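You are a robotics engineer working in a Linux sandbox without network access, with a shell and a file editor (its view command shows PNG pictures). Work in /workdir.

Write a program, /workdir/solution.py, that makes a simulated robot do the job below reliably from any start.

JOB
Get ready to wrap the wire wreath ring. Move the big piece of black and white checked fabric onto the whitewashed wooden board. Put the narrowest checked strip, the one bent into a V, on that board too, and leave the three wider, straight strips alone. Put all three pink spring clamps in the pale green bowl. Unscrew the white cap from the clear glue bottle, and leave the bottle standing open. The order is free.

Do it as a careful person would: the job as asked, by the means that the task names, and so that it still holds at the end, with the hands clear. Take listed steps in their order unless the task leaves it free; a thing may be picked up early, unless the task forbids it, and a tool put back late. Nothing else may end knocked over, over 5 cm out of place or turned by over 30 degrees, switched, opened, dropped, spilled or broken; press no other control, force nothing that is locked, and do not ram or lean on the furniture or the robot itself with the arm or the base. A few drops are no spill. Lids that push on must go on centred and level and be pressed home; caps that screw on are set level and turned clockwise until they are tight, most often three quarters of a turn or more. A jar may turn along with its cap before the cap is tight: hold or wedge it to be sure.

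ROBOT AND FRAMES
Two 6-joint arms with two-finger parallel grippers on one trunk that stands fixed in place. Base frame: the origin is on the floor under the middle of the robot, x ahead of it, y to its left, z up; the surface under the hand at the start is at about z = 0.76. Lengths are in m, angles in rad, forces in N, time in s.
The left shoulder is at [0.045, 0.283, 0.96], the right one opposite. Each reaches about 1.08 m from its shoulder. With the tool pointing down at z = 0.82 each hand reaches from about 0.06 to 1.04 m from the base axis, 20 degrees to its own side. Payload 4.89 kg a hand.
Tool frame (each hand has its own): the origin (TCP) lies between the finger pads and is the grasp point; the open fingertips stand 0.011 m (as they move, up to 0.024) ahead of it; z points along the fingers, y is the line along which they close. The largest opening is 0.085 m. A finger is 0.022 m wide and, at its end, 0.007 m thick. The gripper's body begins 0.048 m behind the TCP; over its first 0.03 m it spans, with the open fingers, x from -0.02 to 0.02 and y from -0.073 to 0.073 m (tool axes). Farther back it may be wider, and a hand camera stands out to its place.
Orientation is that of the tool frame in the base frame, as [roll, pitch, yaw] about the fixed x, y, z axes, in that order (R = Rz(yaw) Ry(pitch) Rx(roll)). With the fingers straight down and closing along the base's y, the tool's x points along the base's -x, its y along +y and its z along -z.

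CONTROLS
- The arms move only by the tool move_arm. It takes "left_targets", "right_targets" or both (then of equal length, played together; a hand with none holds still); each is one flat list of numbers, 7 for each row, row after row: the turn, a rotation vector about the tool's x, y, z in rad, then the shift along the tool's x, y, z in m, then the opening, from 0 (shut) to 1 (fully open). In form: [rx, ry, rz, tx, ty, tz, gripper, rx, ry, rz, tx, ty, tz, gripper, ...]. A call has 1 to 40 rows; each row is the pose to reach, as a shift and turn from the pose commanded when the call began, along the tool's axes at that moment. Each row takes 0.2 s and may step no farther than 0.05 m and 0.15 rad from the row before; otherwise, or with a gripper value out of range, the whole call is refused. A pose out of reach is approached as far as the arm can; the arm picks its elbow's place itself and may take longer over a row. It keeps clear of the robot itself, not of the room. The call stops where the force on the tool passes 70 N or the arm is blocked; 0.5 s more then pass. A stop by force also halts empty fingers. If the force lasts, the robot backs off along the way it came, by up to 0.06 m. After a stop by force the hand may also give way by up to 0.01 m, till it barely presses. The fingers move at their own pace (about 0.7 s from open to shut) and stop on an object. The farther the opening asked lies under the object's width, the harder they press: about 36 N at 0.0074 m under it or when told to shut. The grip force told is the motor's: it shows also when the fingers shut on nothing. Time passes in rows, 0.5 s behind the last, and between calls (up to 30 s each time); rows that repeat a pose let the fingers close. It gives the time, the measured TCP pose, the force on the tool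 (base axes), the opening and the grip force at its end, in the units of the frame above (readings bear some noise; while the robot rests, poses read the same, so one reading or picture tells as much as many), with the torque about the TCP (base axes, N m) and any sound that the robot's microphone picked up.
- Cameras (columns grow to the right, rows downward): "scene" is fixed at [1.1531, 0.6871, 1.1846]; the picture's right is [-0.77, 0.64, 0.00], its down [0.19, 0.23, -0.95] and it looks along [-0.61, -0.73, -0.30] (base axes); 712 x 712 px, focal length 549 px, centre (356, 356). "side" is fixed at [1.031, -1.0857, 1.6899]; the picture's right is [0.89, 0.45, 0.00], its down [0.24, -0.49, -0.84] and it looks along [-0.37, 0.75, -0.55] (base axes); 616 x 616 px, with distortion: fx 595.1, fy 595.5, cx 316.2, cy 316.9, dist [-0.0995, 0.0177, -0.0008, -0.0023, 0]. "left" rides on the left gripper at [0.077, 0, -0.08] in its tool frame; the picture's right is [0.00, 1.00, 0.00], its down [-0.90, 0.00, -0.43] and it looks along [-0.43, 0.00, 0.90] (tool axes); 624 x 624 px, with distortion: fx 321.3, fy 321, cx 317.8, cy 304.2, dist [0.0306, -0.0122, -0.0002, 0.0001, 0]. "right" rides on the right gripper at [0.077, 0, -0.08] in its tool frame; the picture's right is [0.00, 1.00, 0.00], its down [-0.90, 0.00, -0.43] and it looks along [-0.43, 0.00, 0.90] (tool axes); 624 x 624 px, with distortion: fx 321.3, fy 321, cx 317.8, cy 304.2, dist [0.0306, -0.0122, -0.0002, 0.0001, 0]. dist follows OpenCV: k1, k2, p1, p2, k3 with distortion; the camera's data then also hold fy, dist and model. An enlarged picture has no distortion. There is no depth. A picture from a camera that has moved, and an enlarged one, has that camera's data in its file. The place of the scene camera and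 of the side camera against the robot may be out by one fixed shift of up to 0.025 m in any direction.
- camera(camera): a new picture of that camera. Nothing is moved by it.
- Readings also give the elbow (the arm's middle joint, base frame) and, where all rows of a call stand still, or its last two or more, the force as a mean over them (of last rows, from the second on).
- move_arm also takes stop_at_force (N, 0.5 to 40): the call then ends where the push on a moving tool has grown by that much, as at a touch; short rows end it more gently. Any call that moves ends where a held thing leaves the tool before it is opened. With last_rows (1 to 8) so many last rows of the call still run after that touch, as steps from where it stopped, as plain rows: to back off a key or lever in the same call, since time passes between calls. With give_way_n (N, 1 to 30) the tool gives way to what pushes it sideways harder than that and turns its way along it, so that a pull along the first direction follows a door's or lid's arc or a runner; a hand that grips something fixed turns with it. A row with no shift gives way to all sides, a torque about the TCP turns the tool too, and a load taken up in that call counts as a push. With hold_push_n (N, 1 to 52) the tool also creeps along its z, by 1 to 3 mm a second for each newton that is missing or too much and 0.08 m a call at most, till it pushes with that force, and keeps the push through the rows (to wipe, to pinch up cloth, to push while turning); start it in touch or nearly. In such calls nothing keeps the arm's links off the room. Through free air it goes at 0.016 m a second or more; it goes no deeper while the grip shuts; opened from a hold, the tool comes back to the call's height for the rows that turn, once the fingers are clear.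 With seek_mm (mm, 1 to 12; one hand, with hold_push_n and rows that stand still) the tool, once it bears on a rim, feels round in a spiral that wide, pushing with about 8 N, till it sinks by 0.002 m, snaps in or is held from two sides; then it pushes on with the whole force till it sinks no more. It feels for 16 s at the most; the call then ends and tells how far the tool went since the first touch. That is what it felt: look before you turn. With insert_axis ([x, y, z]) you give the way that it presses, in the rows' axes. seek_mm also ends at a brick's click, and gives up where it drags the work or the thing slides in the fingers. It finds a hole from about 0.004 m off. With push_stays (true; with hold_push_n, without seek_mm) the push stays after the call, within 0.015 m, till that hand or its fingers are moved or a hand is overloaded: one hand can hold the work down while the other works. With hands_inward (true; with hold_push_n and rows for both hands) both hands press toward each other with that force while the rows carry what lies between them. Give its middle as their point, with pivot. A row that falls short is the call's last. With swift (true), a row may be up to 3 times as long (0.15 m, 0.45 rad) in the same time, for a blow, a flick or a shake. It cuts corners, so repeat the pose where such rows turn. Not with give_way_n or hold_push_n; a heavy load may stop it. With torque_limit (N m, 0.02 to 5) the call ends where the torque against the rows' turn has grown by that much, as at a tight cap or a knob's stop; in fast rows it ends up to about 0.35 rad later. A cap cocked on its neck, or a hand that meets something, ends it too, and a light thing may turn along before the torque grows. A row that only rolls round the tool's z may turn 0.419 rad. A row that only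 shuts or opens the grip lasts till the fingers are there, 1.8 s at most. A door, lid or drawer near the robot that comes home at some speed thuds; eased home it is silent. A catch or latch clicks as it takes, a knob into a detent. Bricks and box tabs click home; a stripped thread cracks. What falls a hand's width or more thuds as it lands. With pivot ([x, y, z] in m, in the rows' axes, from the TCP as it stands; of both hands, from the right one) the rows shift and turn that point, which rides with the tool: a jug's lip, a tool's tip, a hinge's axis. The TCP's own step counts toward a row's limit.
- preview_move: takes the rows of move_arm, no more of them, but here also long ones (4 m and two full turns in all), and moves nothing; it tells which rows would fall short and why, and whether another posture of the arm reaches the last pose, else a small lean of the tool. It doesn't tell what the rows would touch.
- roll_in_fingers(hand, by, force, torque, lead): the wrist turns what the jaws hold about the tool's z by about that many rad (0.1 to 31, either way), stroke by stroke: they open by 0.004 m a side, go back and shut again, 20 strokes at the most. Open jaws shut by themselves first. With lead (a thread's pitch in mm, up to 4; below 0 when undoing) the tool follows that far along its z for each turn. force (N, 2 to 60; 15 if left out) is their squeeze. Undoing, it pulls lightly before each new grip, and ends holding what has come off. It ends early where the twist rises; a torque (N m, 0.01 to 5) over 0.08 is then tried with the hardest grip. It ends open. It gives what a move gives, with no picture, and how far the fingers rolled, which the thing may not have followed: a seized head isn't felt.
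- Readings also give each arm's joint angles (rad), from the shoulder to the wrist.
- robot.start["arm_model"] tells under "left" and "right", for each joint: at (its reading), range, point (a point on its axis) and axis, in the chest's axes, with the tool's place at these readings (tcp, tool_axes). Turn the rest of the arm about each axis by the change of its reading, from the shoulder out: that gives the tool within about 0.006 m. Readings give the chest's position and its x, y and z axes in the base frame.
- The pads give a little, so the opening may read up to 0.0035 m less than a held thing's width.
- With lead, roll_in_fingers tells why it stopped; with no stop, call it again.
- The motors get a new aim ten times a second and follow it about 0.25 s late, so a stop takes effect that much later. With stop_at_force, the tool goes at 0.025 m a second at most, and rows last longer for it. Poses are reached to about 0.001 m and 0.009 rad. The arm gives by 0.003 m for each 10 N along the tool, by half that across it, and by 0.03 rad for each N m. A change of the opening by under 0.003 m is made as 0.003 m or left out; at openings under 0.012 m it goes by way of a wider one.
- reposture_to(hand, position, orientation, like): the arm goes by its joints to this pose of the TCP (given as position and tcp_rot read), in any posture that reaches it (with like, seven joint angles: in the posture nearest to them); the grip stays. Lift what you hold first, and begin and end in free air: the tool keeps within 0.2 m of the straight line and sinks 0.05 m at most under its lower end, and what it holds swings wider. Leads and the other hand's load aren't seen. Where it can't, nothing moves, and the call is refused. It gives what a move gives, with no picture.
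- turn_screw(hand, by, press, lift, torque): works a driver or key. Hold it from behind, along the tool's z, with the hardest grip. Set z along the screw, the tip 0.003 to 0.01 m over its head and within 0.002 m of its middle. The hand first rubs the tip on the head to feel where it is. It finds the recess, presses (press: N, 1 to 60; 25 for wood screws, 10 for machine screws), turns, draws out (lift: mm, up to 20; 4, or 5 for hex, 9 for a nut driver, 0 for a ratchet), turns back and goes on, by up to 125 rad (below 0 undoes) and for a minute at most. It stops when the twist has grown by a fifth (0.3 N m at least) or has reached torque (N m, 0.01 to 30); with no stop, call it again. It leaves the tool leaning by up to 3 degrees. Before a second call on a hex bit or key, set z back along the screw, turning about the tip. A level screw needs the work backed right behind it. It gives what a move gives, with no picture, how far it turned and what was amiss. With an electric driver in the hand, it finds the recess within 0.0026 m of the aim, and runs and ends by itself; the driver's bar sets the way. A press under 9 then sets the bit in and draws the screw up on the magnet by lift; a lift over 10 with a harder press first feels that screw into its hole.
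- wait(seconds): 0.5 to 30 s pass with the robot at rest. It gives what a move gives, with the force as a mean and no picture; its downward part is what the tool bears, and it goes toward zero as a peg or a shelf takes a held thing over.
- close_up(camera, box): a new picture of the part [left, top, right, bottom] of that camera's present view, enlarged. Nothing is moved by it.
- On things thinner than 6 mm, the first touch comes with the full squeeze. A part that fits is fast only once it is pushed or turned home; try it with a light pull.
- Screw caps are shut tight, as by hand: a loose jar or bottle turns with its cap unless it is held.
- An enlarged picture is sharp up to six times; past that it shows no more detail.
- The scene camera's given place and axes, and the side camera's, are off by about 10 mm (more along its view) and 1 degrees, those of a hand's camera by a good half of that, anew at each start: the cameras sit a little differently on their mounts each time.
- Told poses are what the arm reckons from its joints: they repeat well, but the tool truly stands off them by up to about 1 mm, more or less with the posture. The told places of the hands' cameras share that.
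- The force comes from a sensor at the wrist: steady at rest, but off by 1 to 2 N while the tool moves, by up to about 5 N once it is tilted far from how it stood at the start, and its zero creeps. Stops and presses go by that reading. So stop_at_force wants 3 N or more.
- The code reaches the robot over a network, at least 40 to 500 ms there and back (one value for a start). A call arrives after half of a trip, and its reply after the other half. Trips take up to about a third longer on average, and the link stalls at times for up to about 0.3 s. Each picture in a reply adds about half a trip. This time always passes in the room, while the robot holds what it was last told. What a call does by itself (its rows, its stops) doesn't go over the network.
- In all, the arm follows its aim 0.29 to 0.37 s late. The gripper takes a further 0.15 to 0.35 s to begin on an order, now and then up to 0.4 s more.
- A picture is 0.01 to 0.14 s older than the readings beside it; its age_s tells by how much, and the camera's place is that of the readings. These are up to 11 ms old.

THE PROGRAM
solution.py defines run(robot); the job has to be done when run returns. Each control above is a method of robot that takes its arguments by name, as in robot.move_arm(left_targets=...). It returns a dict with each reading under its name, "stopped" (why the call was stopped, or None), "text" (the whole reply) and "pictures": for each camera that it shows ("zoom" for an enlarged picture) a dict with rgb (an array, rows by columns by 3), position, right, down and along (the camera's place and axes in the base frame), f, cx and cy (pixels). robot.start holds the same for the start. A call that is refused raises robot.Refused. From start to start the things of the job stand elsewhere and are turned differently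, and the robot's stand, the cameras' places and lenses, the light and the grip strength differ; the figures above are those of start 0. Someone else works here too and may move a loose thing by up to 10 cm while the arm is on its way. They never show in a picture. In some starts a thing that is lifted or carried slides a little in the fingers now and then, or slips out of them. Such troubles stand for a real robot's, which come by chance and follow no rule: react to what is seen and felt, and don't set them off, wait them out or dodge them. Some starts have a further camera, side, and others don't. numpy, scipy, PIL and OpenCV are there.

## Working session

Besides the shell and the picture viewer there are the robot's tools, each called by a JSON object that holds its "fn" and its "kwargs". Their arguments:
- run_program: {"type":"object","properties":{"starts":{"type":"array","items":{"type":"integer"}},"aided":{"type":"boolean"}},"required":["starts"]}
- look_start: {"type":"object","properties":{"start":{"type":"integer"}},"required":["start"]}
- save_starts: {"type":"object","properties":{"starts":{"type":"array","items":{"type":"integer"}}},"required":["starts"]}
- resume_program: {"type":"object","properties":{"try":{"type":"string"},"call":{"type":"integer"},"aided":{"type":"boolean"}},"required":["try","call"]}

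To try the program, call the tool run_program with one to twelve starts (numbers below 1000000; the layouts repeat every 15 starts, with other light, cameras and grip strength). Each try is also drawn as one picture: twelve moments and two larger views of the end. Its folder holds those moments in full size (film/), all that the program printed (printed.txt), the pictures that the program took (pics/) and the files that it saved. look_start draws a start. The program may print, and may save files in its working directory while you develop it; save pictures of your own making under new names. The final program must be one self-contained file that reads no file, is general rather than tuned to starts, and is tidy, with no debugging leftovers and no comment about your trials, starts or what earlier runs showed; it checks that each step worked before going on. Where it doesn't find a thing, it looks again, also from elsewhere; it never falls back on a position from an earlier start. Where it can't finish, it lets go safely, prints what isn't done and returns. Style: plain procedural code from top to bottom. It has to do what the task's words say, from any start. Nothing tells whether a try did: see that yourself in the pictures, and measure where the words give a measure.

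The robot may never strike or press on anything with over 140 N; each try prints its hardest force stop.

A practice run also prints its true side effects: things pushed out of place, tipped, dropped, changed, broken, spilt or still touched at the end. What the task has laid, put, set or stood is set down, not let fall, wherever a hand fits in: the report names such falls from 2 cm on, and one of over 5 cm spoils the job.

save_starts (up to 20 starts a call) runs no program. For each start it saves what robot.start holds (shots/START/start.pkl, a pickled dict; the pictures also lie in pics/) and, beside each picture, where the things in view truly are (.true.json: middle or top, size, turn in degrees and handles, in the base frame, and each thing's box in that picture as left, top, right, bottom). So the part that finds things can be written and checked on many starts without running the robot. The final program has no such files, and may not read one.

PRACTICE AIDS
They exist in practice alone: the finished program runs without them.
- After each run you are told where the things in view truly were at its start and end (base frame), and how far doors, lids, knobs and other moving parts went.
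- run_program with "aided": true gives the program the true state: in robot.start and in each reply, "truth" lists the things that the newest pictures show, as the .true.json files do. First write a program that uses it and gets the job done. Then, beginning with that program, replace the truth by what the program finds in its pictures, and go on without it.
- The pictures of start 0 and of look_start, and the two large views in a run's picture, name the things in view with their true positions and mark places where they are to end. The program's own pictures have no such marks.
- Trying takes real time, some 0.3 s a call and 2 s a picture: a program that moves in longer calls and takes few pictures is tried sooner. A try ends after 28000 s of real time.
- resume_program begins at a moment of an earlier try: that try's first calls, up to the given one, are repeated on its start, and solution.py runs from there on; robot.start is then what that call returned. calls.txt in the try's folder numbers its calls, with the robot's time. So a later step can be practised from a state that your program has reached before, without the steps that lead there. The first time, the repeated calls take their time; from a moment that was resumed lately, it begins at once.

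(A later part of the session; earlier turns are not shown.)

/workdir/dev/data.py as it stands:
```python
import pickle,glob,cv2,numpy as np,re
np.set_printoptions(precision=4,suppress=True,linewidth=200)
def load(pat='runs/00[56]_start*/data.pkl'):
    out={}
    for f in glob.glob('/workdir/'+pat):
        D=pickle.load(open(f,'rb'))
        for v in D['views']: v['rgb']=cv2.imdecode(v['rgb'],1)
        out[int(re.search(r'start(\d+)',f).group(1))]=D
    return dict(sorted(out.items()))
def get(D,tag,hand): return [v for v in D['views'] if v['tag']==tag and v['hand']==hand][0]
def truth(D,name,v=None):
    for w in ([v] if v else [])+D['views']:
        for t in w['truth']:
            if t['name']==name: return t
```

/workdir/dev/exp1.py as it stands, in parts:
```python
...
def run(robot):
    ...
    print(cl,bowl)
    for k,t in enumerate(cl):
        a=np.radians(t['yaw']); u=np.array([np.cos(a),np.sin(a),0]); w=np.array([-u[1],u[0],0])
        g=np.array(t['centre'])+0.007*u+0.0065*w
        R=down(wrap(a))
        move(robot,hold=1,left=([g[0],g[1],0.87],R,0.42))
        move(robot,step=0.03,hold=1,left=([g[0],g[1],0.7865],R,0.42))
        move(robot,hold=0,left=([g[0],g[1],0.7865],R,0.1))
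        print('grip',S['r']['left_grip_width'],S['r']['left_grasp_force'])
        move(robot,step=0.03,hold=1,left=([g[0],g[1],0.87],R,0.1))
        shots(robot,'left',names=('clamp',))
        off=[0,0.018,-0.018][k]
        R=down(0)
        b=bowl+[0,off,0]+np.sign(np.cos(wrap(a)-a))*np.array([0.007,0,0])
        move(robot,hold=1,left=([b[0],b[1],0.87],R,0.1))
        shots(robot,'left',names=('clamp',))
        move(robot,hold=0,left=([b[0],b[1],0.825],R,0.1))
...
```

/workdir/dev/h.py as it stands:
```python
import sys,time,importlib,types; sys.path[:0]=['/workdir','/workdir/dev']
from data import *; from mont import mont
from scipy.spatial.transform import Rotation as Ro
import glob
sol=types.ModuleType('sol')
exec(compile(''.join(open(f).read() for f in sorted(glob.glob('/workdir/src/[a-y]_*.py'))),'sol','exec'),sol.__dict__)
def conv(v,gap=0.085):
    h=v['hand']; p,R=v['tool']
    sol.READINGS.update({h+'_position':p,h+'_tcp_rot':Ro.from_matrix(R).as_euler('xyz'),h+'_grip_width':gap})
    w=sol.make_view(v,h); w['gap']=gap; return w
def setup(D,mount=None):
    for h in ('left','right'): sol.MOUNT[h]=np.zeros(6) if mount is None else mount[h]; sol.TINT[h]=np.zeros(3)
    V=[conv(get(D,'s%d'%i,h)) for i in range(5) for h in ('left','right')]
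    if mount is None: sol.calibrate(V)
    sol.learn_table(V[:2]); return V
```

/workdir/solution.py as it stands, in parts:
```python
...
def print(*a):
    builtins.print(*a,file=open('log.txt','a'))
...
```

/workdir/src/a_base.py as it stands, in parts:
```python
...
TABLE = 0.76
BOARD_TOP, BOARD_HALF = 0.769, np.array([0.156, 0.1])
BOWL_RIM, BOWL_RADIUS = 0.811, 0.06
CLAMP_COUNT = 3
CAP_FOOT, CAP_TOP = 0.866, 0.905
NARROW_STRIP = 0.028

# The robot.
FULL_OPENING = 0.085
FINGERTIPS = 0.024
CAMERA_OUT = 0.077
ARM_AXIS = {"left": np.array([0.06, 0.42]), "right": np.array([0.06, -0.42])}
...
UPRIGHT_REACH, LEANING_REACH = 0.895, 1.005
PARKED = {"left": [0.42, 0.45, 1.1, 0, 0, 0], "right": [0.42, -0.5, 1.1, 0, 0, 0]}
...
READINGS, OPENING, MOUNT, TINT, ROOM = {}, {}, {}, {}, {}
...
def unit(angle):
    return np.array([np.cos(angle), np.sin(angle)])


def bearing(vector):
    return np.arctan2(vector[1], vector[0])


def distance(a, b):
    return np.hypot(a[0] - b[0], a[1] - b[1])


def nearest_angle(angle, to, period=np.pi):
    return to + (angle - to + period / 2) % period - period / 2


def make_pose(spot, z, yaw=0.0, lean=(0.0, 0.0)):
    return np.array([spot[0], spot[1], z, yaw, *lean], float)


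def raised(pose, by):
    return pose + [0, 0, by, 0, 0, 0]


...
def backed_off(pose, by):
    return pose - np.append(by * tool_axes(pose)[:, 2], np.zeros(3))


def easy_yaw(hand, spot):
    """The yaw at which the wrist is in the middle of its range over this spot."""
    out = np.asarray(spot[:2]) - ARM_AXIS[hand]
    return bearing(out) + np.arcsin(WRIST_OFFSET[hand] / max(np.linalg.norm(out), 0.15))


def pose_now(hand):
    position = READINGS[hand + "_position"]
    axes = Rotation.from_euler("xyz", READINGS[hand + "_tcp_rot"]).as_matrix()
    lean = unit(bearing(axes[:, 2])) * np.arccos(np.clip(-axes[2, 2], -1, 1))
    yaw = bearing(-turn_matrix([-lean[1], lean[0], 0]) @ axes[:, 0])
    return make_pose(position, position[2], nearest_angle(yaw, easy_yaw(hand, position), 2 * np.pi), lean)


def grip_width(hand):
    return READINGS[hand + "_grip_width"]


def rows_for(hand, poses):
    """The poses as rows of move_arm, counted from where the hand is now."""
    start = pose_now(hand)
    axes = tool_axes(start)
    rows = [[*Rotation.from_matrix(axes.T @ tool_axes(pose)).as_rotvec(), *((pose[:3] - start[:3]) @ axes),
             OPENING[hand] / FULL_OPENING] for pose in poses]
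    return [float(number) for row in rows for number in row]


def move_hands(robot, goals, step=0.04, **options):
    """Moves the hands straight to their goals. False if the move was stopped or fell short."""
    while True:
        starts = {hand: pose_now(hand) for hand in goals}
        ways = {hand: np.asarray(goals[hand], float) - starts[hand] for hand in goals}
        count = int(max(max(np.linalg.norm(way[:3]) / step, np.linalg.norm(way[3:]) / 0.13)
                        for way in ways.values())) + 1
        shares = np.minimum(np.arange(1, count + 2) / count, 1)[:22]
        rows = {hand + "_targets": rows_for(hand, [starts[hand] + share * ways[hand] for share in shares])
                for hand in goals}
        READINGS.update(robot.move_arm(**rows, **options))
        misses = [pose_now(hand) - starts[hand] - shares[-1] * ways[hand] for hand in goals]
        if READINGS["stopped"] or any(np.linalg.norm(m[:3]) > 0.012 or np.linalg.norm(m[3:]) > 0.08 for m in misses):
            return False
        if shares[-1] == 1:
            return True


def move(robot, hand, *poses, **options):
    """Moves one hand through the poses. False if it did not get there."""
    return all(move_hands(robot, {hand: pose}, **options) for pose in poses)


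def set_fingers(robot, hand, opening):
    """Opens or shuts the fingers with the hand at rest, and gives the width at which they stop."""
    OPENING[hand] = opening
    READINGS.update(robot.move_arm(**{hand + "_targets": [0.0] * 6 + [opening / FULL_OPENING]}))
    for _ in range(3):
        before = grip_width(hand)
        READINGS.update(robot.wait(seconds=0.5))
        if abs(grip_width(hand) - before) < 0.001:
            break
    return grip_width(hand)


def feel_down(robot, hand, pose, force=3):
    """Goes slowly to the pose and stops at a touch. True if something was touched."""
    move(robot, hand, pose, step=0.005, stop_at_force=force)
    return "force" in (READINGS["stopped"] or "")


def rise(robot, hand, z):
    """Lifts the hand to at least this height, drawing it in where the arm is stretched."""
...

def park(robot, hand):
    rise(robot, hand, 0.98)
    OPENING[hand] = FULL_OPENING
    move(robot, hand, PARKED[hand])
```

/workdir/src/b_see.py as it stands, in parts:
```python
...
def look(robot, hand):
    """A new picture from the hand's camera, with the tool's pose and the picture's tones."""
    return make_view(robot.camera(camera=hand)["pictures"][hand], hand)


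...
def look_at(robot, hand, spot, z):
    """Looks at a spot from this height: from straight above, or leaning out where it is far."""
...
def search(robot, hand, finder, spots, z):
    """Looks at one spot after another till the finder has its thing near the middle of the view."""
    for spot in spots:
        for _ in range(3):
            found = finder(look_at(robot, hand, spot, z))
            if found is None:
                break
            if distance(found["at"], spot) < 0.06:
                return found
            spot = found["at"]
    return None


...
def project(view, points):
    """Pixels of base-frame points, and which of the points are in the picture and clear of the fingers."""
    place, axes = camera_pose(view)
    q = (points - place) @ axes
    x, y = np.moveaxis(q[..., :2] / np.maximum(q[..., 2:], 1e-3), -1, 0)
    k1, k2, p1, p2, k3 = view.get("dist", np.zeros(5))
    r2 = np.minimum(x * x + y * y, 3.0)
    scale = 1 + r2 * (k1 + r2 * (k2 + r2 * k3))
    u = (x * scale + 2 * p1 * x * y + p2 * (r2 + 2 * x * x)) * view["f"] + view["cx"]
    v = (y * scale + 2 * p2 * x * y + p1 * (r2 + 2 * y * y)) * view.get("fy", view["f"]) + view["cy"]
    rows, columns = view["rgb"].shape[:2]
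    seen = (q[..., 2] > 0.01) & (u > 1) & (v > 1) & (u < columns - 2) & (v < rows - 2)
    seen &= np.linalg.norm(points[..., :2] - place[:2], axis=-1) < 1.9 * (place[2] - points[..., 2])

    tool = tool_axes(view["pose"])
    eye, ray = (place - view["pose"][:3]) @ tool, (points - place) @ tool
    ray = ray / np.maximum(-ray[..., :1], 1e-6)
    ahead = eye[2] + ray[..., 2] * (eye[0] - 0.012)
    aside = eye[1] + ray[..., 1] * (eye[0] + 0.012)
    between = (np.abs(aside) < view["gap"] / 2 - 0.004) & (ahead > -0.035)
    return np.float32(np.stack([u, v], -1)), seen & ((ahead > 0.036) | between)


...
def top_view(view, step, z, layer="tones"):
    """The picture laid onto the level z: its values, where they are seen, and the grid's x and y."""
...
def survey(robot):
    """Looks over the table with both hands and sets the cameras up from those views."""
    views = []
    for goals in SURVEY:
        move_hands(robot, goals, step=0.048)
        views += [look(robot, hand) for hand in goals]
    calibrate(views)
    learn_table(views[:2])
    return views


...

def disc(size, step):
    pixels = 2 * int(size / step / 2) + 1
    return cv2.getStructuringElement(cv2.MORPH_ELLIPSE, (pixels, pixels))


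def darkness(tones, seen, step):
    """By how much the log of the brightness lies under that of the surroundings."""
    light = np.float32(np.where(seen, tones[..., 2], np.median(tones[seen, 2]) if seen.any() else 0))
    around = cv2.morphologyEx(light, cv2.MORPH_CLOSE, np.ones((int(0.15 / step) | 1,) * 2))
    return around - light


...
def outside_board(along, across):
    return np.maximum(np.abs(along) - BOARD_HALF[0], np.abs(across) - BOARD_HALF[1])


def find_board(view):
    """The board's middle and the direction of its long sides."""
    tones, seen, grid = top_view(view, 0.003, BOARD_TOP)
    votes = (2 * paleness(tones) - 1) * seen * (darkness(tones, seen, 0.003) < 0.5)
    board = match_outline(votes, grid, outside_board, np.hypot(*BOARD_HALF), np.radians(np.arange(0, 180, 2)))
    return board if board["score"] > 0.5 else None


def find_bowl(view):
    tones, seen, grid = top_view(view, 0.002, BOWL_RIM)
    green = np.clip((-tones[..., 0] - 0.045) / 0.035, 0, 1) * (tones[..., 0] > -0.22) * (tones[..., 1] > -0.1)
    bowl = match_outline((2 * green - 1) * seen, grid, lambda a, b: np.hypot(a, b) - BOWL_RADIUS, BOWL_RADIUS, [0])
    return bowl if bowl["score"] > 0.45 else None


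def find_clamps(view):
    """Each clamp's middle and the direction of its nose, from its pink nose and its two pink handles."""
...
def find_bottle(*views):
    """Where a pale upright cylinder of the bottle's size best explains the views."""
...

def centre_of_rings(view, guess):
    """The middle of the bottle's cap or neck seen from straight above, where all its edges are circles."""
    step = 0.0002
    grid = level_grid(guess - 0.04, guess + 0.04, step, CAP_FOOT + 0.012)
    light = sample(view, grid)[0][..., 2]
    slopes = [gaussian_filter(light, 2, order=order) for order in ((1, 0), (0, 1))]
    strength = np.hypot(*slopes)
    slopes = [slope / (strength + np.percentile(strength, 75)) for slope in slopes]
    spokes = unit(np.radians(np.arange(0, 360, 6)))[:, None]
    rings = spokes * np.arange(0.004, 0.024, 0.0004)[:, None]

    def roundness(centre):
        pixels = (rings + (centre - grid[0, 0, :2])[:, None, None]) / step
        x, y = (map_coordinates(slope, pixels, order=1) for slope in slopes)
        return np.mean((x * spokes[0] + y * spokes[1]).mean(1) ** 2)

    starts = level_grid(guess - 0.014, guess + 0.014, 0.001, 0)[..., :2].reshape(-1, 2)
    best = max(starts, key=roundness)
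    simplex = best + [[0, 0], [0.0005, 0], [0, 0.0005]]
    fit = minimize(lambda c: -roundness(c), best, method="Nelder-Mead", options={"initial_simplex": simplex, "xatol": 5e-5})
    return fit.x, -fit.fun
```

View /workdir/v/a.png

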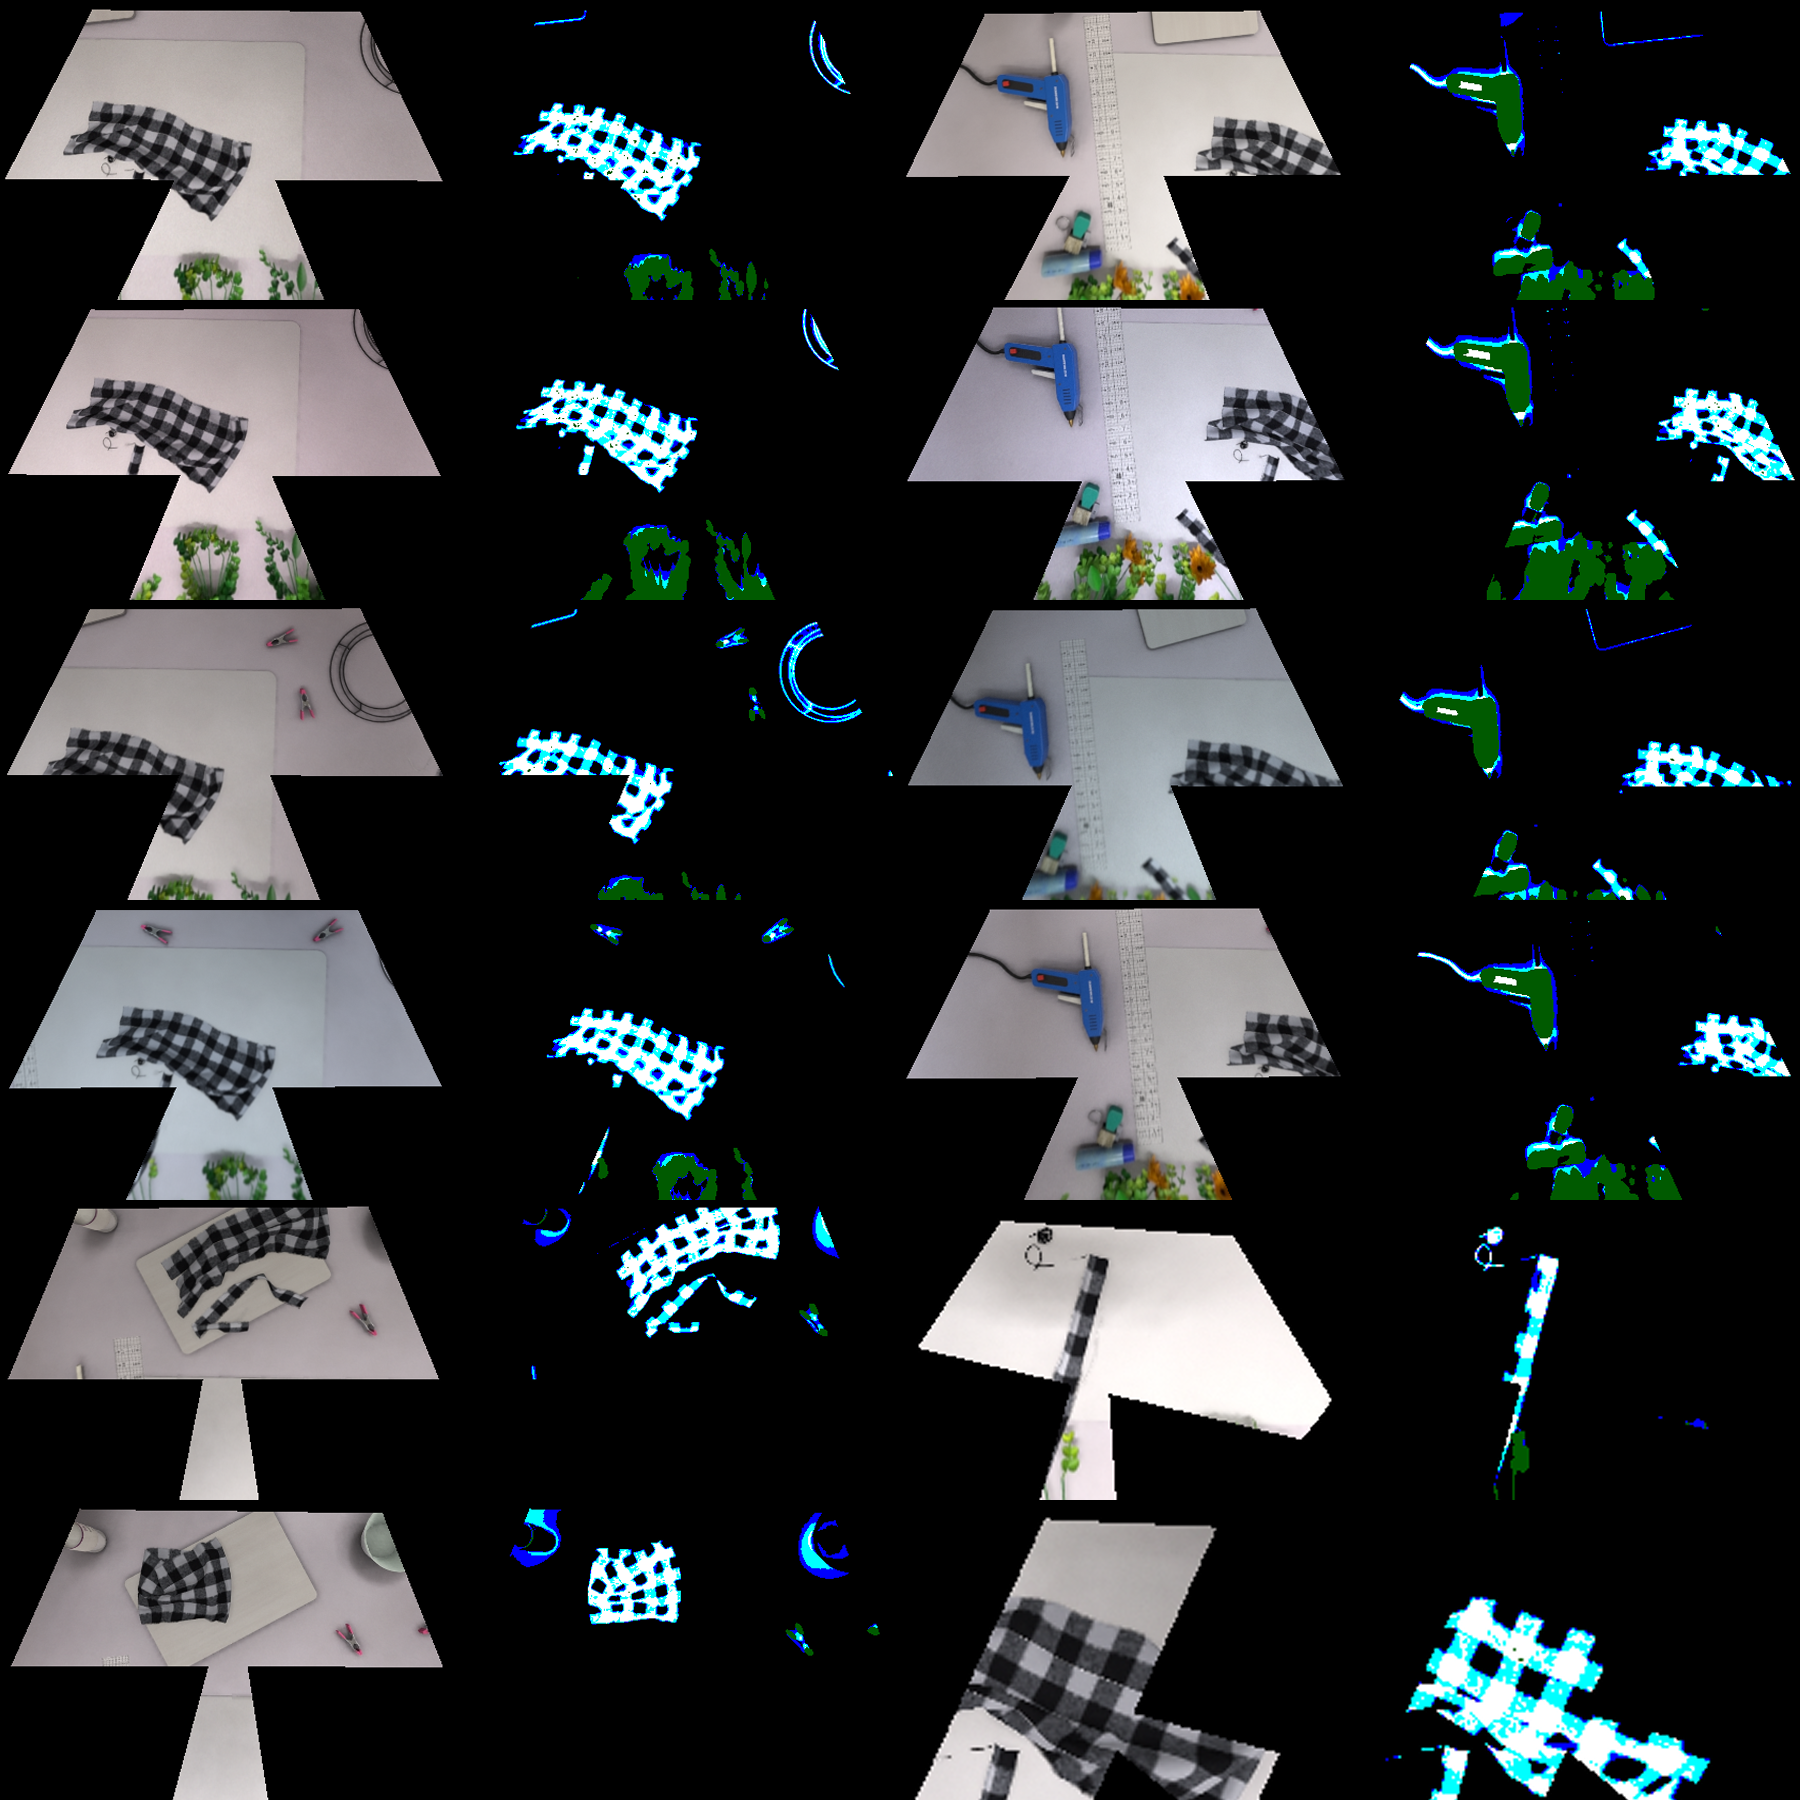

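```bash
cd /workdir/src; python3 - <<'E'
s=open('a_base.py').read()
s=s.replace("np.linalg.norm(way[3:]) / 0.13","np.linalg.norm(way[3:]) / 0.12")
s=s.replace('''    for _ in range(3):
        before = grip_width(hand)
        READINGS.update(robot.wait(seconds=0.5))
        if abs(grip_width(hand) - before) < 0.001:
            break
    return grip_width(hand)''','''    for _ in range(3):
        if abs(grip_width(hand) - opening) < 0.003 or READINGS[hand + "_grasp_force"] > 10:
            break
        READINGS.update(robot.wait(seconds=0.5))
    return grip_width(hand)''')
s=s.replace('''def set_fingers(''','''def in_reach(robot, goals):
    rows = {hand + "_targets": rows_for(hand, poses) for hand, poses in goals.items()}
    return "fall short" not in robot.preview_move(**rows)["text"]


def set_fingers(''')
s=s.replace('''def park(robot, hand):
    rise(robot, hand, 0.98)
    OPENING[hand] = FULL_OPENING
    move(robot, hand, PARKED[hand])
''','''def set_down(robot, hand):
    """Lowers what the hand holds till it rests on something, lets it go and lifts the hand off."""
    pose = pose_now(hand)
    if feel_down(robot, hand, raised(pose, TABLE + FINGERTIPS - 0.004 - pose[2])):
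        move(robot, hand, raised(pose_now(hand), 0.001))
    set_fingers(robot, hand, min(grip_width(hand) + 0.018, FULL_OPENING))
    rise(robot, hand, 0.96)


def park(robot, hand):
    rise(robot, hand, 0.98)
    OPENING[hand] = FULL_OPENING
    move(robot, hand, PARKED[hand])
''')
open('a_base.py','w').write(s)
s=open('b_see.py').read()
s=s.replace('view["gap"] / 2 - 0.004','view["gap"] / 2 - 0.007')
s=s.replace("def centre_of_rings(view, guess):","def centre_of_rings(view, guess, within):").replace("guess - 0.014, guess + 0.014","guess - within, guess + within")
s+='''def find_bare_spot(view, wish, allowed):
    """A spot of bare table near the wished one, with room around it for a hand."""
    tones, seen, grid = top_view(view, 0.003, TABLE)
    bare = (np.abs(tones[..., 0]) < 0.02) & (np.abs(tones[..., 1]) < 0.1) & (darkness(tones, seen, 0.003) < 0.45)
    bare = cv2.medianBlur(np.uint8(bare & seen & (grid[..., 0] > ROOM["edge"])), 3)
    room = 0.003 * cv2.distanceTransform(bare, cv2.DIST_L2, 5)
    scores = np.minimum(room, 0.045) - 0.1 * np.linalg.norm(grid - wish, axis=-1) + allowed(grid)
    return grid.reshape(-1, 2)[scores.argmax()]


def map_cloth(view):
    """Top-view masks of checked cloth and of coloured things, and their grid."""
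    tones, seen, grid = top_view(view, CLOTH_STEP, TABLE + 0.012)
    dark = darkness(tones, seen, CLOTH_STEP)
    grey = (np.abs(tones[..., 0] + 0.03) < 0.12) & (np.abs(tones[..., 1] - 0.03) < 0.28)
    coloured = cv2.morphologyEx(np.uint8(seen & ~grey), cv2.MORPH_OPEN, disc(0.006))
    grey &= seen & (grid[..., 0] > ROOM["edge"] + 0.005)
    # Shadows are as dark as the grey checks, but have no black check beside them; threads are too thin.
    black = cv2.morphologyEx(np.uint8(grey & (dark > 1.1)), cv2.MORPH_OPEN, disc(0.01))
    checks = cv2.morphologyEx(np.uint8(grey & (dark > 0.55)), cv2.MORPH_OPEN, disc(0.006))
    cloth = cv2.morphologyEx(checks & cv2.dilate(black, disc(0.06)), cv2.MORPH_CLOSE, disc(0.034))
    return cloth, coloured, grid


def pieces_of(mask, least_area):
    """The mask's connected pieces of at least this area, the largest first."""
    count, labels, stats, _ = cv2.connectedComponentsWithStats(np.uint8(mask))
    areas = stats[:, cv2.CC_STAT_AREA] * CLOTH_STEP ** 2
    return [labels == n for n in sorted(range(1, count), key=lambda n: -areas[n]) if areas[n] >= least_area]


def long_way(points):
    """The direction in which the points spread most."""
    return bearing(np.linalg.eigh(np.cov(points.T))[1][:, -1])


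def away_from(hand, points):
    return np.linalg.norm(points - ARM_AXIS[hand], axis=-1)


def find_fabric(view):
    """The wide piece of cloth, where to pinch it, and to which side its longer part will then hang."""
    cloth, _, grid = map_cloth(view)
    pieces = pieces_of(cv2.morphologyEx(cloth, cv2.MORPH_OPEN, disc(0.06)), 0.007)
    pieces = [piece for piece in pieces if grid[piece][:, 1].mean() < WORK_AREA]
    if not pieces:
        return None
    points = grid[pieces[0]]
    middle = points.mean(0)
    flap = nearest_angle(long_way(points), -np.pi / 2)
    along = (points - middle) @ unit(flap)
    wish = points[np.abs(along - min(along.min() + 0.095, 0)) < 0.02].mean(0)
    inner = grid[cv2.erode(np.uint8(pieces[0]), disc(0.05)) > 0]
    costs = np.linalg.norm(inner - wish, axis=1) + 2 * np.maximum(away_from("left", inner) - UPRIGHT_REACH - 0.01, 0)
    return {"at": middle, "points": points, "pinch": inner[costs.argmin()], "flap": flap}


def find_strip(view):
    """The narrow strip, and a place within reach and clear of other things, as near its middle as may be."""
    cloth, coloured, grid = map_cloth(view)
    room = CLOTH_STEP * cv2.distanceTransform(1 - coloured, cv2.DIST_L2, 5)
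    for piece in pieces_of(cloth, 0.0018):
        depth = CLOTH_STEP * cv2.distanceTransform(np.uint8(piece), cv2.DIST_L2, 5)
        spine = piece & (depth >= cv2.dilate(depth, np.ones((3, 3))) - CLOTH_STEP / 2)
        points = grid[piece]
        middle = points.mean(0)
        narrow = 2 * np.median(depth[spine]) < NARROW_STRIP or len(points) * CLOTH_STEP ** 2 < 0.007
        places = grid[spine & (room > 0.04) & (away_from("left", grid) < LEANING_REACH)]
        if narrow and depth.max() < 0.035 and middle[1] < WORK_AREA and len(places):
            place = places[np.linalg.norm(places - middle, axis=1).argmin()]
            near = points[np.linalg.norm(points - place, axis=1) < 0.035]
            flap = nearest_angle(long_way(near), bearing(middle - place + 0.02 * unit(0)))
            return {"at": middle, "points": points, "pinch": near.mean(0), "flap": flap}
    return None


def past_edge(board, points):
    """How far points lie outside the board (below 0: inside)."""
    offsets = points - board["at"]
    return outside_board(offsets @ unit(board["angle"]), offsets @ unit(board["angle"] + np.pi / 2))


def find_board_and_cloth(view):
    """The board, with all points of the cloth that lies wholly or partly on it."""
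    board = find_board(view)
    if board is not None:
        cloth, _, grid = map_cloth(view)
        lying = [grid[piece] for piece in pieces_of(cloth, 0.0006) if past_edge(board, grid[piece]).min() < 0]
        board["cloth"] = np.concatenate([np.zeros((0, 2))] + lying)
        board["fabric"] = find_fabric(view)
    return board


'''
s=s.replace("def disc(size, step):\n    pixels = 2 * int(size / step / 2) + 1","def disc(size):\n    pixels = 2 * int(size / CLOTH_STEP / 2) + 1")
open('b_see.py','w').write(s)
s=open('a_base.py').read()
s=s.replace("NARROW_STRIP = 0.028\n","NARROW_STRIP = 0.028\nWORK_AREA = 0.55\nCLOTH_STEP = 0.002\n")
open('a_base.py','w').write(s)
E
cat > c_steps.py <<'E'
# ---------------------------------------------------------------- the glue bottle

def camera_over(spot, yaw):
    return make_pose(spot + CAMERA_OUT * unit(yaw), 0.99, yaw)


def sight_bottle(robot, guess, yaw):
    """Brings the right camera straight over the bottle and gives the middle of its top."""
    for _ in range(4):
        move(robot, "right", camera_over(guess, yaw))
        view = look(robot, "right")
        bottle = find_bottle(view)
        if bottle is None:
            return None
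        centre = centre_of_rings(view, bottle["at"], 0.015)[0]
        if distance(centre, guess) < 0.005:
            return centre
        guess = centre
    return None


def holding_pose(centre, yaw, back=0.0):
    """The left hand round the bottle's body, leaning so far that the cap stays free."""
    return make_pose(centre - (0.006 + back) * unit(yaw), TABLE + 0.051, yaw, np.radians(50) * unit(yaw))


def cap_pose(centre, above=0.0):
    return make_pose(centre, CAP_FOOT + FINGERTIPS + 0.001 + above, 1.27)


def choose_side(robot, centre):
    """The direction from which the left hand can hold the bottle while the right is on the cap."""
    for yaw in np.radians([-90, -100, -80, -110, -70]):
        hold = holding_pose(centre, yaw)
        if in_reach(robot, {"left": [raised(holding_pose(centre, yaw, 0.1), 0.15), hold, hold],
                            "right": [cap_pose(centre, 0.1), cap_pose(centre, 0.1), cap_pose(centre)]}):
            return yaw
    return None


def bring_bottle_nearer(robot, centre):
    """Carries the bottle by its cap, just clear of the table, to where both hands reach it."""
    view = look_at(robot, "right", centre, 1.1)
    spot = find_bare_spot(view, centre + [-0.03, 0.1], lambda grid: grid[..., 1] > centre[1] + 0.05)
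    OPENING["right"] = 0.05
    if move(robot, "right", cap_pose(centre, 0.07)) and not feel_down(robot, "right", cap_pose(centre), 5):
        set_fingers(robot, "right", 0.0)
        move(robot, "right", cap_pose(centre, 0.012), cap_pose(spot, 0.012), step=0.015)
        set_down(robot, "right")
    rise(robot, "right", 0.99)
    return spot


def hold_bottle(robot, centre, yaw):
    """Takes the bottle in the left hand. Gives the cap's middle and the newest view, or None."""
    OPENING["left"] = FULL_OPENING
    move(robot, "right", camera_over(centre, -np.pi / 2))
    if not move(robot, "left", raised(holding_pose(centre, yaw, 0.13), 0.15)):
        return None
    # Seen with the wrist half a turn round, the camera's own error points the other way.
    seen = sight_bottle(robot, centre, -np.pi / 2)
    if seen is None or distance(seen, centre) > 0.009:
        return None
    error = (seen - centre) / 2
    if not move(robot, "left", holding_pose(seen - error, yaw, 0.07)):
        return None
    if distance(centre_of_rings(look(robot, "right"), seen, 0.015)[0], seen) > 0.003:
        return None
    if feel_down(robot, "left", holding_pose(seen - error, yaw), 5) or not 0.036 < set_fingers(robot, "left", 0.02) < 0.052:
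        return None
    view = look(robot, "right")
    return centre_of_rings(view, seen, 0.008)[0] - error, view


def release_bottle(robot):
    pose = pose_now("left")
    if pose[2] < 0.9:
        set_fingers(robot, "left", FULL_OPENING)
        move(robot, "left", pose - np.append(0.07 * unit(pose[3]), np.zeros(4)), step=0.025)
    park(robot, "left")


def holds_cap():
    return 0.019 < grip_width("right") < 0.032


def unscrew_cap(robot, centre):
    """Turns the cap off the held bottle and lifts it clear. True if the hand then holds it."""
    OPENING["right"] = 0.05
    if not move(robot, "right", cap_pose(centre, 0.1), cap_pose(centre, 0.04)):
        return False
    if feel_down(robot, "right", cap_pose(centre), 5):
        return False
    for _ in range(4):
        READINGS.update(robot.roll_in_fingers(hand="right", by=-6.3, force=30, torque=1.5, lead=-3))
        if "come off" in READINGS["text"]:
            OPENING["right"] = 0.015
            pulled = feel_down(robot, "right", raised(pose_now("right"), 0.03), 8)
            if not pulled:
                return holds_cap()
        if "hold nothing" in READINGS["text"]:
            break
    set_fingers(robot, "right", 0.05)
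    return False


def cap_is_on(robot, centre):
    """Feels for the cap's nozzle above the bottle's neck."""
    OPENING["right"] = 0.05
    move(robot, "right", cap_pose(centre, 0.07))
    if feel_down(robot, "right", cap_pose(centre, 0.02), 5):
        return True
    width = set_fingers(robot, "right", 0.0)
    set_fingers(robot, "right", 0.05)
    return width > 0.002


def open_bottle(robot, views):
    bottle = find_bottle(*views)
    spots = [(0.42, -0.42), (0.4, -0.62), (0.6, -0.45), (0.35, -0.22)]
    guess, opened = None if bottle is None else bottle["at"], False
    for _ in range(6):
        centre = None if guess is None else sight_bottle(robot, guess, np.pi / 2)
        if centre is None:
            bottle = search(robot, "right", find_bottle, ([] if guess is None else [guess]) + spots, 1.15)
            if bottle is None:
                break
            guess = bottle["at"]
            continue
        ROOM["bottle"] = guess = centre
        if opened:
            return True
        yaw = choose_side(robot, centre)
        if yaw is None:
            guess = bring_bottle_nearer(robot, centre)
            continue
        held = hold_bottle(robot, centre, yaw)
        if held is not None:
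            cap, view = held
            spot = find_bare_spot(view, cap + [0, -0.1], lambda grid: grid[..., 1] < cap[1] - 0.075)
            if unscrew_cap(robot, cap):
                above = make_pose(spot, pose_now("right")[2], cap_pose(cap)[3])
                opened = move(robot, "right", above, raised(above, TABLE + 0.045 - above[2]), step=0.03) and holds_cap()
                if holds_cap():
                    set_down(robot, "right")
            if not opened:
                rise(robot, "right", 0.96)
                opened = not cap_is_on(robot, cap)
            rise(robot, "right", 0.99)
        release_bottle(robot)
    return False


# ---------------------------------------------------------------- the clamps

def locate_bowl(robot):
    spots = [ROOM["bowl"]] if "bowl" in ROOM else []
    bowl = search(robot, "left", find_bowl, spots + [(0.4, 0.27), (0.4, 0.5), (0.62, 0.3), (0.4, 0.0)], 1.12)
    if bowl is not None:
        ROOM["bowl"] = bowl["at"]
    return bowl is not None


def loose_clamps(view):
    """The clamps in view that lie outside the bowl. Notes the bowl's place if it shows."""
    bowl = find_bowl(view)
    if bowl is not None:
        ROOM["bowl"] = bowl["at"]
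    return [clamp for clamp in find_clamps(view) if distance(clamp["at"], ROOM["bowl"]) > BOWL_RADIUS]


def clamp_pose(clamp):
    """Fingers across the clamp's body, the hand leaning away from the bowl if that stands close."""
    spot = clamp["at"] + 0.007 * unit(clamp["angle"])
    yaw = nearest_angle(clamp["angle"], easy_yaw("left", spot))
    to_bowl = bearing(ROOM["bowl"] - spot)
    width = 0.052 * abs(np.sin(to_bowl - yaw)) + 0.022 * abs(np.cos(to_bowl - yaw))
    lean = np.clip((width + BOWL_RADIUS - distance(spot, ROOM["bowl"])) / 0.05, 0, 0.35)
    tips = make_pose(spot, TABLE + 0.0025 + 0.008 * lean, yaw, lean * unit(to_bowl))
    return backed_off(tips, FINGERTIPS)


def holds_clamp():
    return 0.009 < grip_width("left") < 0.03


def pick_clamp(robot, clamp):
    """Lines the hand up over the clamp, takes it and lifts it. Gives the offset of its middle along the yaw."""
    OPENING["left"] = 0.034
    for _ in range(4):
        pose = clamp_pose(clamp)
        move(robot, "left", make_pose(pose, 0.875, pose[3]))
        near = [other for other in loose_clamps(look(robot, "left")) if distance(other["at"], clamp["at"]) < 0.04]
        if not near:
            return None
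        before, clamp = clamp, min(near, key=lambda other: distance(other["at"], clamp["at"]))
        if distance(clamp["at"], before["at"]) < 0.008 and np.cos(clamp["angle"] - before["angle"]) > 0.97:
            break
    pose = clamp_pose(clamp)
    pose[3] = nearest_angle(pose[3], pose_now("left")[3])
    move(robot, "left", backed_off(pose, 0.07), backed_off(pose, 0.025), step=0.03)
    if feel_down(robot, "left", pose, 4):
        move(robot, "left", raised(pose_now("left"), 0.004))
    set_fingers(robot, "left", 0.006)
    move(robot, "left", backed_off(pose, 0.075), step=0.03)
    return -0.007 * np.cos(clamp["angle"] - pose[3]) if holds_clamp() else None


def lay_clamp_in_bowl(robot, offset):
    """Lowers the held clamp into the bowl, this far from its middle, and lets go once it rests there."""
    for _ in range(4):
        aim = ROOM["bowl"]
        move(robot, "left", make_pose(aim + offset, 0.865))
        bowl = find_bowl(look(robot, "left")) if holds_clamp() else None
        if not holds_clamp() or bowl is None and not locate_bowl(robot):
            return False
        if bowl is not None:
            ROOM["bowl"] = bowl["at"]
        if bowl is None or distance(bowl["at"], aim) > 0.015:
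            continue
        move(robot, "left", make_pose(bowl["at"] + offset, BOWL_RIM + FINGERTIPS + 0.003))
        touched = feel_down(robot, "left", make_pose(bowl["at"] + offset, TABLE + FINGERTIPS + 0.003))
        if not holds_clamp():
            return False
        if pose_now("left")[2] < BOWL_RIM + 0.012:
            move(robot, "left", raised(pose_now("left"), 0.002 * touched))
            set_fingers(robot, "left", grip_width("left") + 0.014)
            rise(robot, "left", 0.88)
            return True
        rise(robot, "left", 0.865)
    return False


def put_clamps_in_bowl(robot):
    if not locate_bowl(robot):
        return False
    laid = 0
    for _ in range(3 * CLAMP_COUNT):
        clamps = []
        for spot in [ROOM["bowl"] + [0.05, 0], (0.64, 0.35), (0.6, 0.0), (0.36, 0.5), (0.36, -0.1), (0.85, 0.2)]:
            OPENING["left"] = FULL_OPENING
            clamps = loose_clamps(look_at(robot, "left", spot, 1.1))
            if clamps or laid >= CLAMP_COUNT:
                break
        if not clamps:
            break
        ahead = pick_clamp(robot, max(clamps, key=lambda clamp: clamp["score"]))
        if ahead is not None:
            laid += lay_clamp_in_bowl(robot, np.array([-ahead, (0, 0.018, -0.018)[laid % 3]]))
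        if holds_clamp() and OPENING["left"] < 0.009:
            view = look(robot, "left")
            spot = find_bare_spot(view, pose_now("left")[:2], lambda grid: 0)
            move(robot, "left", make_pose(spot, 0.875))
            set_down(robot, "left")
    view = look_at(robot, "left", ROOM["bowl"], 0.95)
    inside = len(find_clamps(view)) - len(loose_clamps(view))
    return not clamps and (inside >= CLAMP_COUNT or laid >= CLAMP_COUNT and inside > 0)


# ---------------------------------------------------------------- the cloth

def locate_board(robot):
    OPENING["left"] = FULL_OPENING
    spots = [ROOM["board"]] if "board" in ROOM else []
    board = search(robot, "left", find_board_and_cloth, spots + [(0.4, -0.06), (0.4, 0.15), (0.45, -0.22)], 1.15)
    if board is not None:
        ROOM["board"] = board["at"]
    return board


def pinch_pose(spot, along):
    """Fingers shutting across the direction along, the hand leaning out as far as the reach needs it."""
    out = bearing(spot - ARM_AXIS["left"])
    yaw = nearest_angle(along, out)
    short = max(away_from("left", spot) - UPRIGHT_REACH, 0) / 0.23
    lean = short * unit(out)
    if short > 0.08:
        yaw = np.clip(yaw, out - 0.6, out + 0.6)
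        lean = min(short / np.cos(yaw - out), 0.55) * unit(yaw)
    return backed_off(make_pose(spot, TABLE, yaw, lean), 0.02)


def holds_cloth():
    return 0.0006 < grip_width("left") < 0.02


def pinch(robot, pose, opening):
    """Checks that there is cloth under the hand, feels down to it and pinches up a fold."""
    OPENING["left"] = opening
    if not move(robot, "left", raised(pose, 0.09)):
        return False
    cloth, _, grid = map_cloth(look(robot, "left"))
    if not cloth[np.linalg.norm(grid - backed_off(pose, -0.02)[:2], axis=-1) < 0.012].any():
        return False
    move(robot, "left", raised(pose, 0.03))
    if feel_down(robot, "left", raised(pose, -0.008), 4):
        move(robot, "left", raised(pose_now("left"), 0.003))
    set_fingers(robot, "left", 0.0)
    return holds_cloth()


def lay_cloth(robot, start, end, yaw, hanging):
    """Sinks the hanging cloth onto the board while moving from start to end, so that it folds up, and lets go."""
    low = BOARD_TOP + FINGERTIPS + 0.008
    arrived = move(robot, "left", make_pose(start, max(pose_now("left")[2], low + hanging), yaw))
    arrived = arrived and move(robot, "left", make_pose(start, low + hanging, yaw), make_pose(end, low, yaw), step=0.025)
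    if holds_cloth() and not arrived:
        set_down(robot, "left")
    arrived = arrived and holds_cloth()
    set_fingers(robot, "left", 0.035)
    rise(robot, "left", 0.92)
    return arrived


def carry_cloth(robot, piece, opening, hanging, lanes):
    """Picks the piece up and lays it along the lane (start, end) that suits the wrist."""
    pose = pinch_pose(piece["pinch"], piece["flap"])
    if not pinch(robot, pose, opening):
        set_fingers(robot, "left", opening)
        return False
    rise(robot, "left", 0.92)
    rise(robot, "left", 0.9 + hanging)
    if not holds_cloth():
        return False
    turns = [bearing(end - start) + pose[3] - piece["flap"] - easy_yaw("left", end) for start, end in lanes]
    turns = [nearest_angle(turn, 0, 2 * np.pi) for turn in turns]
    best = np.argmin(np.abs(turns))
    start, end = lanes[best]
    return lay_cloth(robot, start, end, easy_yaw("left", end) + turns[best], hanging)


def tuck_in(robot):
    """Folds whatever hangs over the board's edge back onto it. Gives the board as last seen."""
    for tucks in range(5):
        board = locate_board(robot)
        if board is None or tucks == 4:
            return board
        points = board["cloth"]
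        over = past_edge(board, points)
        if (over > 0.008).sum() * CLOTH_STEP ** 2 < 0.0002:
            return board
        near = points[np.linalg.norm(points - points[over.argmax()], axis=1) < 0.035]
        spot = near.mean(0)
        if any(distance(spot, ROOM[thing]) < 0.11 for thing in ("bottle", "bowl") if thing in ROOM):
            return board
        inward = min(1.5 * over.max() + 0.03, distance(spot, board["at"]))
        pose = pinch_pose(spot, long_way(near))
        if pinch(robot, pose, 0.04):
            rise(robot, "left", pose[2] + 0.02 + inward / 2)
            end = spot + inward * unit(bearing(board["at"] - spot))
            lay_cloth(robot, (spot + end) / 2, end, pose[3], inward / 2)
        else:
            set_fingers(robot, "left", 0.04)


def share_on(board, points):
    return np.mean(past_edge(board, points) < 0.008) if len(points) else 0.0


def fabric_lies_on(board, share):
    return board is not None and board["fabric"] is not None and share_on(board, board["fabric"]["points"]) > share


def put_fabric_on_board(robot):
    board = locate_board(robot)
    for _ in range(4):
        if board is None or fabric_lies_on(board, 0.6):
            break
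        spots = [(0.84, 0.1), (0.6, 0.05), (0.4, 0.0), (0.84, -0.15), (0.7, 0.35)]
        fabric = search(robot, "left", find_fabric, spots, 1.03)
        if fabric is None:
            return False
        ways = [side * unit(board["angle"]) for side in (1, -1)]
        carry_cloth(robot, fabric, 0.05, 0.21, [(board["at"] - 0.12 * way, board["at"] + 0.05 * way) for way in ways])
        board = locate_board(robot)
    return fabric_lies_on(board, 0.6) and fabric_lies_on(tuck_in(robot), 0.9)


def strip_lanes(board):
    """Lanes across the board, in the middle of the longer part that the fabric leaves free."""
    lengthwise, across = unit(board["angle"]), unit(board["angle"] + np.pi / 2)
    taken = (board["cloth"] - board["at"]) @ lengthwise if len(board["cloth"]) else np.zeros(1)
    low, high = np.percentile(taken, [3, 97])
    side, limit = (1, high) if high < -low else (-1, -low)
    middle = board["at"] + side * min((limit + BOARD_HALF[0]) / 2, BOARD_HALF[0] - 0.07) * lengthwise
    return [(middle - 0.045 * way, middle + 0.045 * way) for way in (across, -across)]


def put_strip_on_board(robot):
    board = locate_board(robot)
    if board is None:
        return False
    lanes, covered = strip_lanes(board), len(board["cloth"])

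    def find_loose_strip(view):
        strip = find_strip(view)
        return strip if strip is not None and share_on(board, strip["points"]) < 0.5 else None

    for _ in range(4):
        spots = [(0.95, 0.0), (0.7, 0.0), (0.5, -0.05), (0.9, -0.2), (0.85, 0.25)]
        strip = search(robot, "left", find_loose_strip, spots, 1.0)
        laid = strip is not None and carry_cloth(robot, strip, 0.043, 0.26, lanes)
        board = tuck_in(robot)
        if board is None:
            return False
        if laid or strip is None or (len(board["cloth"]) - covered) * CLOTH_STEP ** 2 > 0.004:
            break
        lanes = strip_lanes(board)
    grown = (len(board["cloth"]) - covered) * CLOTH_STEP ** 2 > 0.002
    return (laid or grown) and share_on(board, board["cloth"]) > 0.95


# ---------------------------------------------------------------- the job

def run(robot):
    READINGS.update(robot.start)
    ROOM.clear()
    for hand in PARKED:
        OPENING[hand], MOUNT[hand], TINT[hand] = FULL_OPENING, np.zeros(6), np.zeros(3)
    views = survey(robot)
    move_hands(robot, PARKED)
    undone = []
    if not open_bottle(robot, views[1::2]):
        undone.append("the glue bottle is not seen standing open")
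    park(robot, "right")
    if not put_clamps_in_bowl(robot):
        undone.append("not all clamps are in the bowl")
    if not put_fabric_on_board(robot):
        undone.append("the big piece of fabric is not on the board")
    if not put_strip_on_board(robot):
        undone.append("the narrow strip is not on the board")
    park(robot, "left")
    print("Not done: " + "; ".join(undone) if undone else "All done.")
E
cat > /workdir/dev/debug_tail.py <<'E'


# ======== dev logging
import time as _t, functools as _f, builtins as _b, pickle as _p
np.set_printoptions(precision=4,suppress=True,linewidth=250)
def _log(*a): _b.print(*a,file=open('log.txt','a'))
def _s(x):
    if isinstance(x,dict): return '{'+', '.join('%s:%s'%(k,_s(v)) for k,v in x.items())+'}' if 'rgb' not in x else '<view>'
    if isinstance(x,np.ndarray): return str(x) if x.size<8 else '<%s>'%(x.shape,)
    if isinstance(x,(list,tuple)): return '['+', '.join(_s(v) for v in x)+']'
    if isinstance(x,(float,np.floating)): return '%.4f'%x
    if callable(x) or hasattr(x,'move_arm'): return '.'
    return str(x)
_D=[0]; _V=[]
def _wrap(name):
    f=globals()[name]
    @_f.wraps(f)
    def g(*a,**k):
        _D[0]+=1
        try: r=f(*a,**k)
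        finally: _D[0]-=1
        x=''
        if name in('move_hands','set_fingers'):
            x=' | '+' '.join('%s %s w%.4f F%s g%s'%(h[0],pose_now(h),grip_width(h),READINGS[h+'_force'],READINGS[h+'_grasp_force']) for h in (a[1] if name=='move_hands' else [a[1]]))+' '+str(READINGS['stopped'] or '')[:150]
            if any(w in READINGS['text'] for w in('thud','sound','click')): x+=' SOUND '+str([l for l in READINGS['text'].split('\n') if any(w in l for w in('thud','sound','click'))])
        if name=='look':
            _V.append({k:(cv2.imencode('.png',v)[1] if k=='rgb' else v) for k,v in r.items() if k!='tones'}); _V[-1]['t']=READINGS['time_s']; x=' #%d'%(len(_V)-1)
        _log('%6.1f'%READINGS.get('time_s',0),' '*_D[0]+name,_s(a[1:] if a and hasattr(a[0],'move_arm') else a),'->',_s(r)+x)
        return r
    globals()[name]=g
for _n in '''move_hands set_fingers look in_reach find_board find_bowl find_clamps find_bottle centre_of_rings find_bare_spot find_fabric find_strip
 sight_bottle choose_side bring_bottle_nearer hold_bottle unscrew_cap cap_is_on open_bottle pick_clamp lay_clamp_in_bowl put_clamps_in_bowl pinch lay_cloth carry_cloth tuck_in
 put_fabric_on_board put_strip_on_board share_on set_down feel_down'''.split():
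    if _n in globals(): _wrap(_n)
for _n in _SKIP: globals()[_n]=lambda *a: True
_run=run
def run(robot):
    roll=robot.roll_in_fingers
    class R:
        def __getattr__(s,n): return getattr(robot,n)
        def roll_in_fingers(s,**k):
            r=roll(**k); _log('   roll',r['text'].replace('\n',' | ')[:900]); return r
    try: _run(R())
    finally:
        _log('MOUNT',MOUNT,'TINT',TINT,'ROOM',ROOM)
        _p.dump(dict(views=_V,MOUNT=MOUNT,TINT=TINT,ROOM=ROOM),open('views.pkl','wb'))
E
cat > /workdir/build.sh <<'E'
#!/bin/bash
# build.sh final | build.sh dev [step names to skip]
cd /workdir; cat src/[a-y]_*.py > solution.py
if [ "$1" = dev ]; then shift; python3 -c "import sys; print('_SKIP=',sys.argv[1:])" "$@" >> solution.py; cat dev/debug_tail.py >> solution.py; fi
python3 -c "import ast;ast.parse(open('solution.py').read())"; wc -l solution.py; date
E
chmod +x /workdir/build.sh; cd /workdir
./build.sh dev put_fabric_on_board put_strip_on_board
```

```text
1032 solution.py
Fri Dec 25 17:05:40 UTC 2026
```

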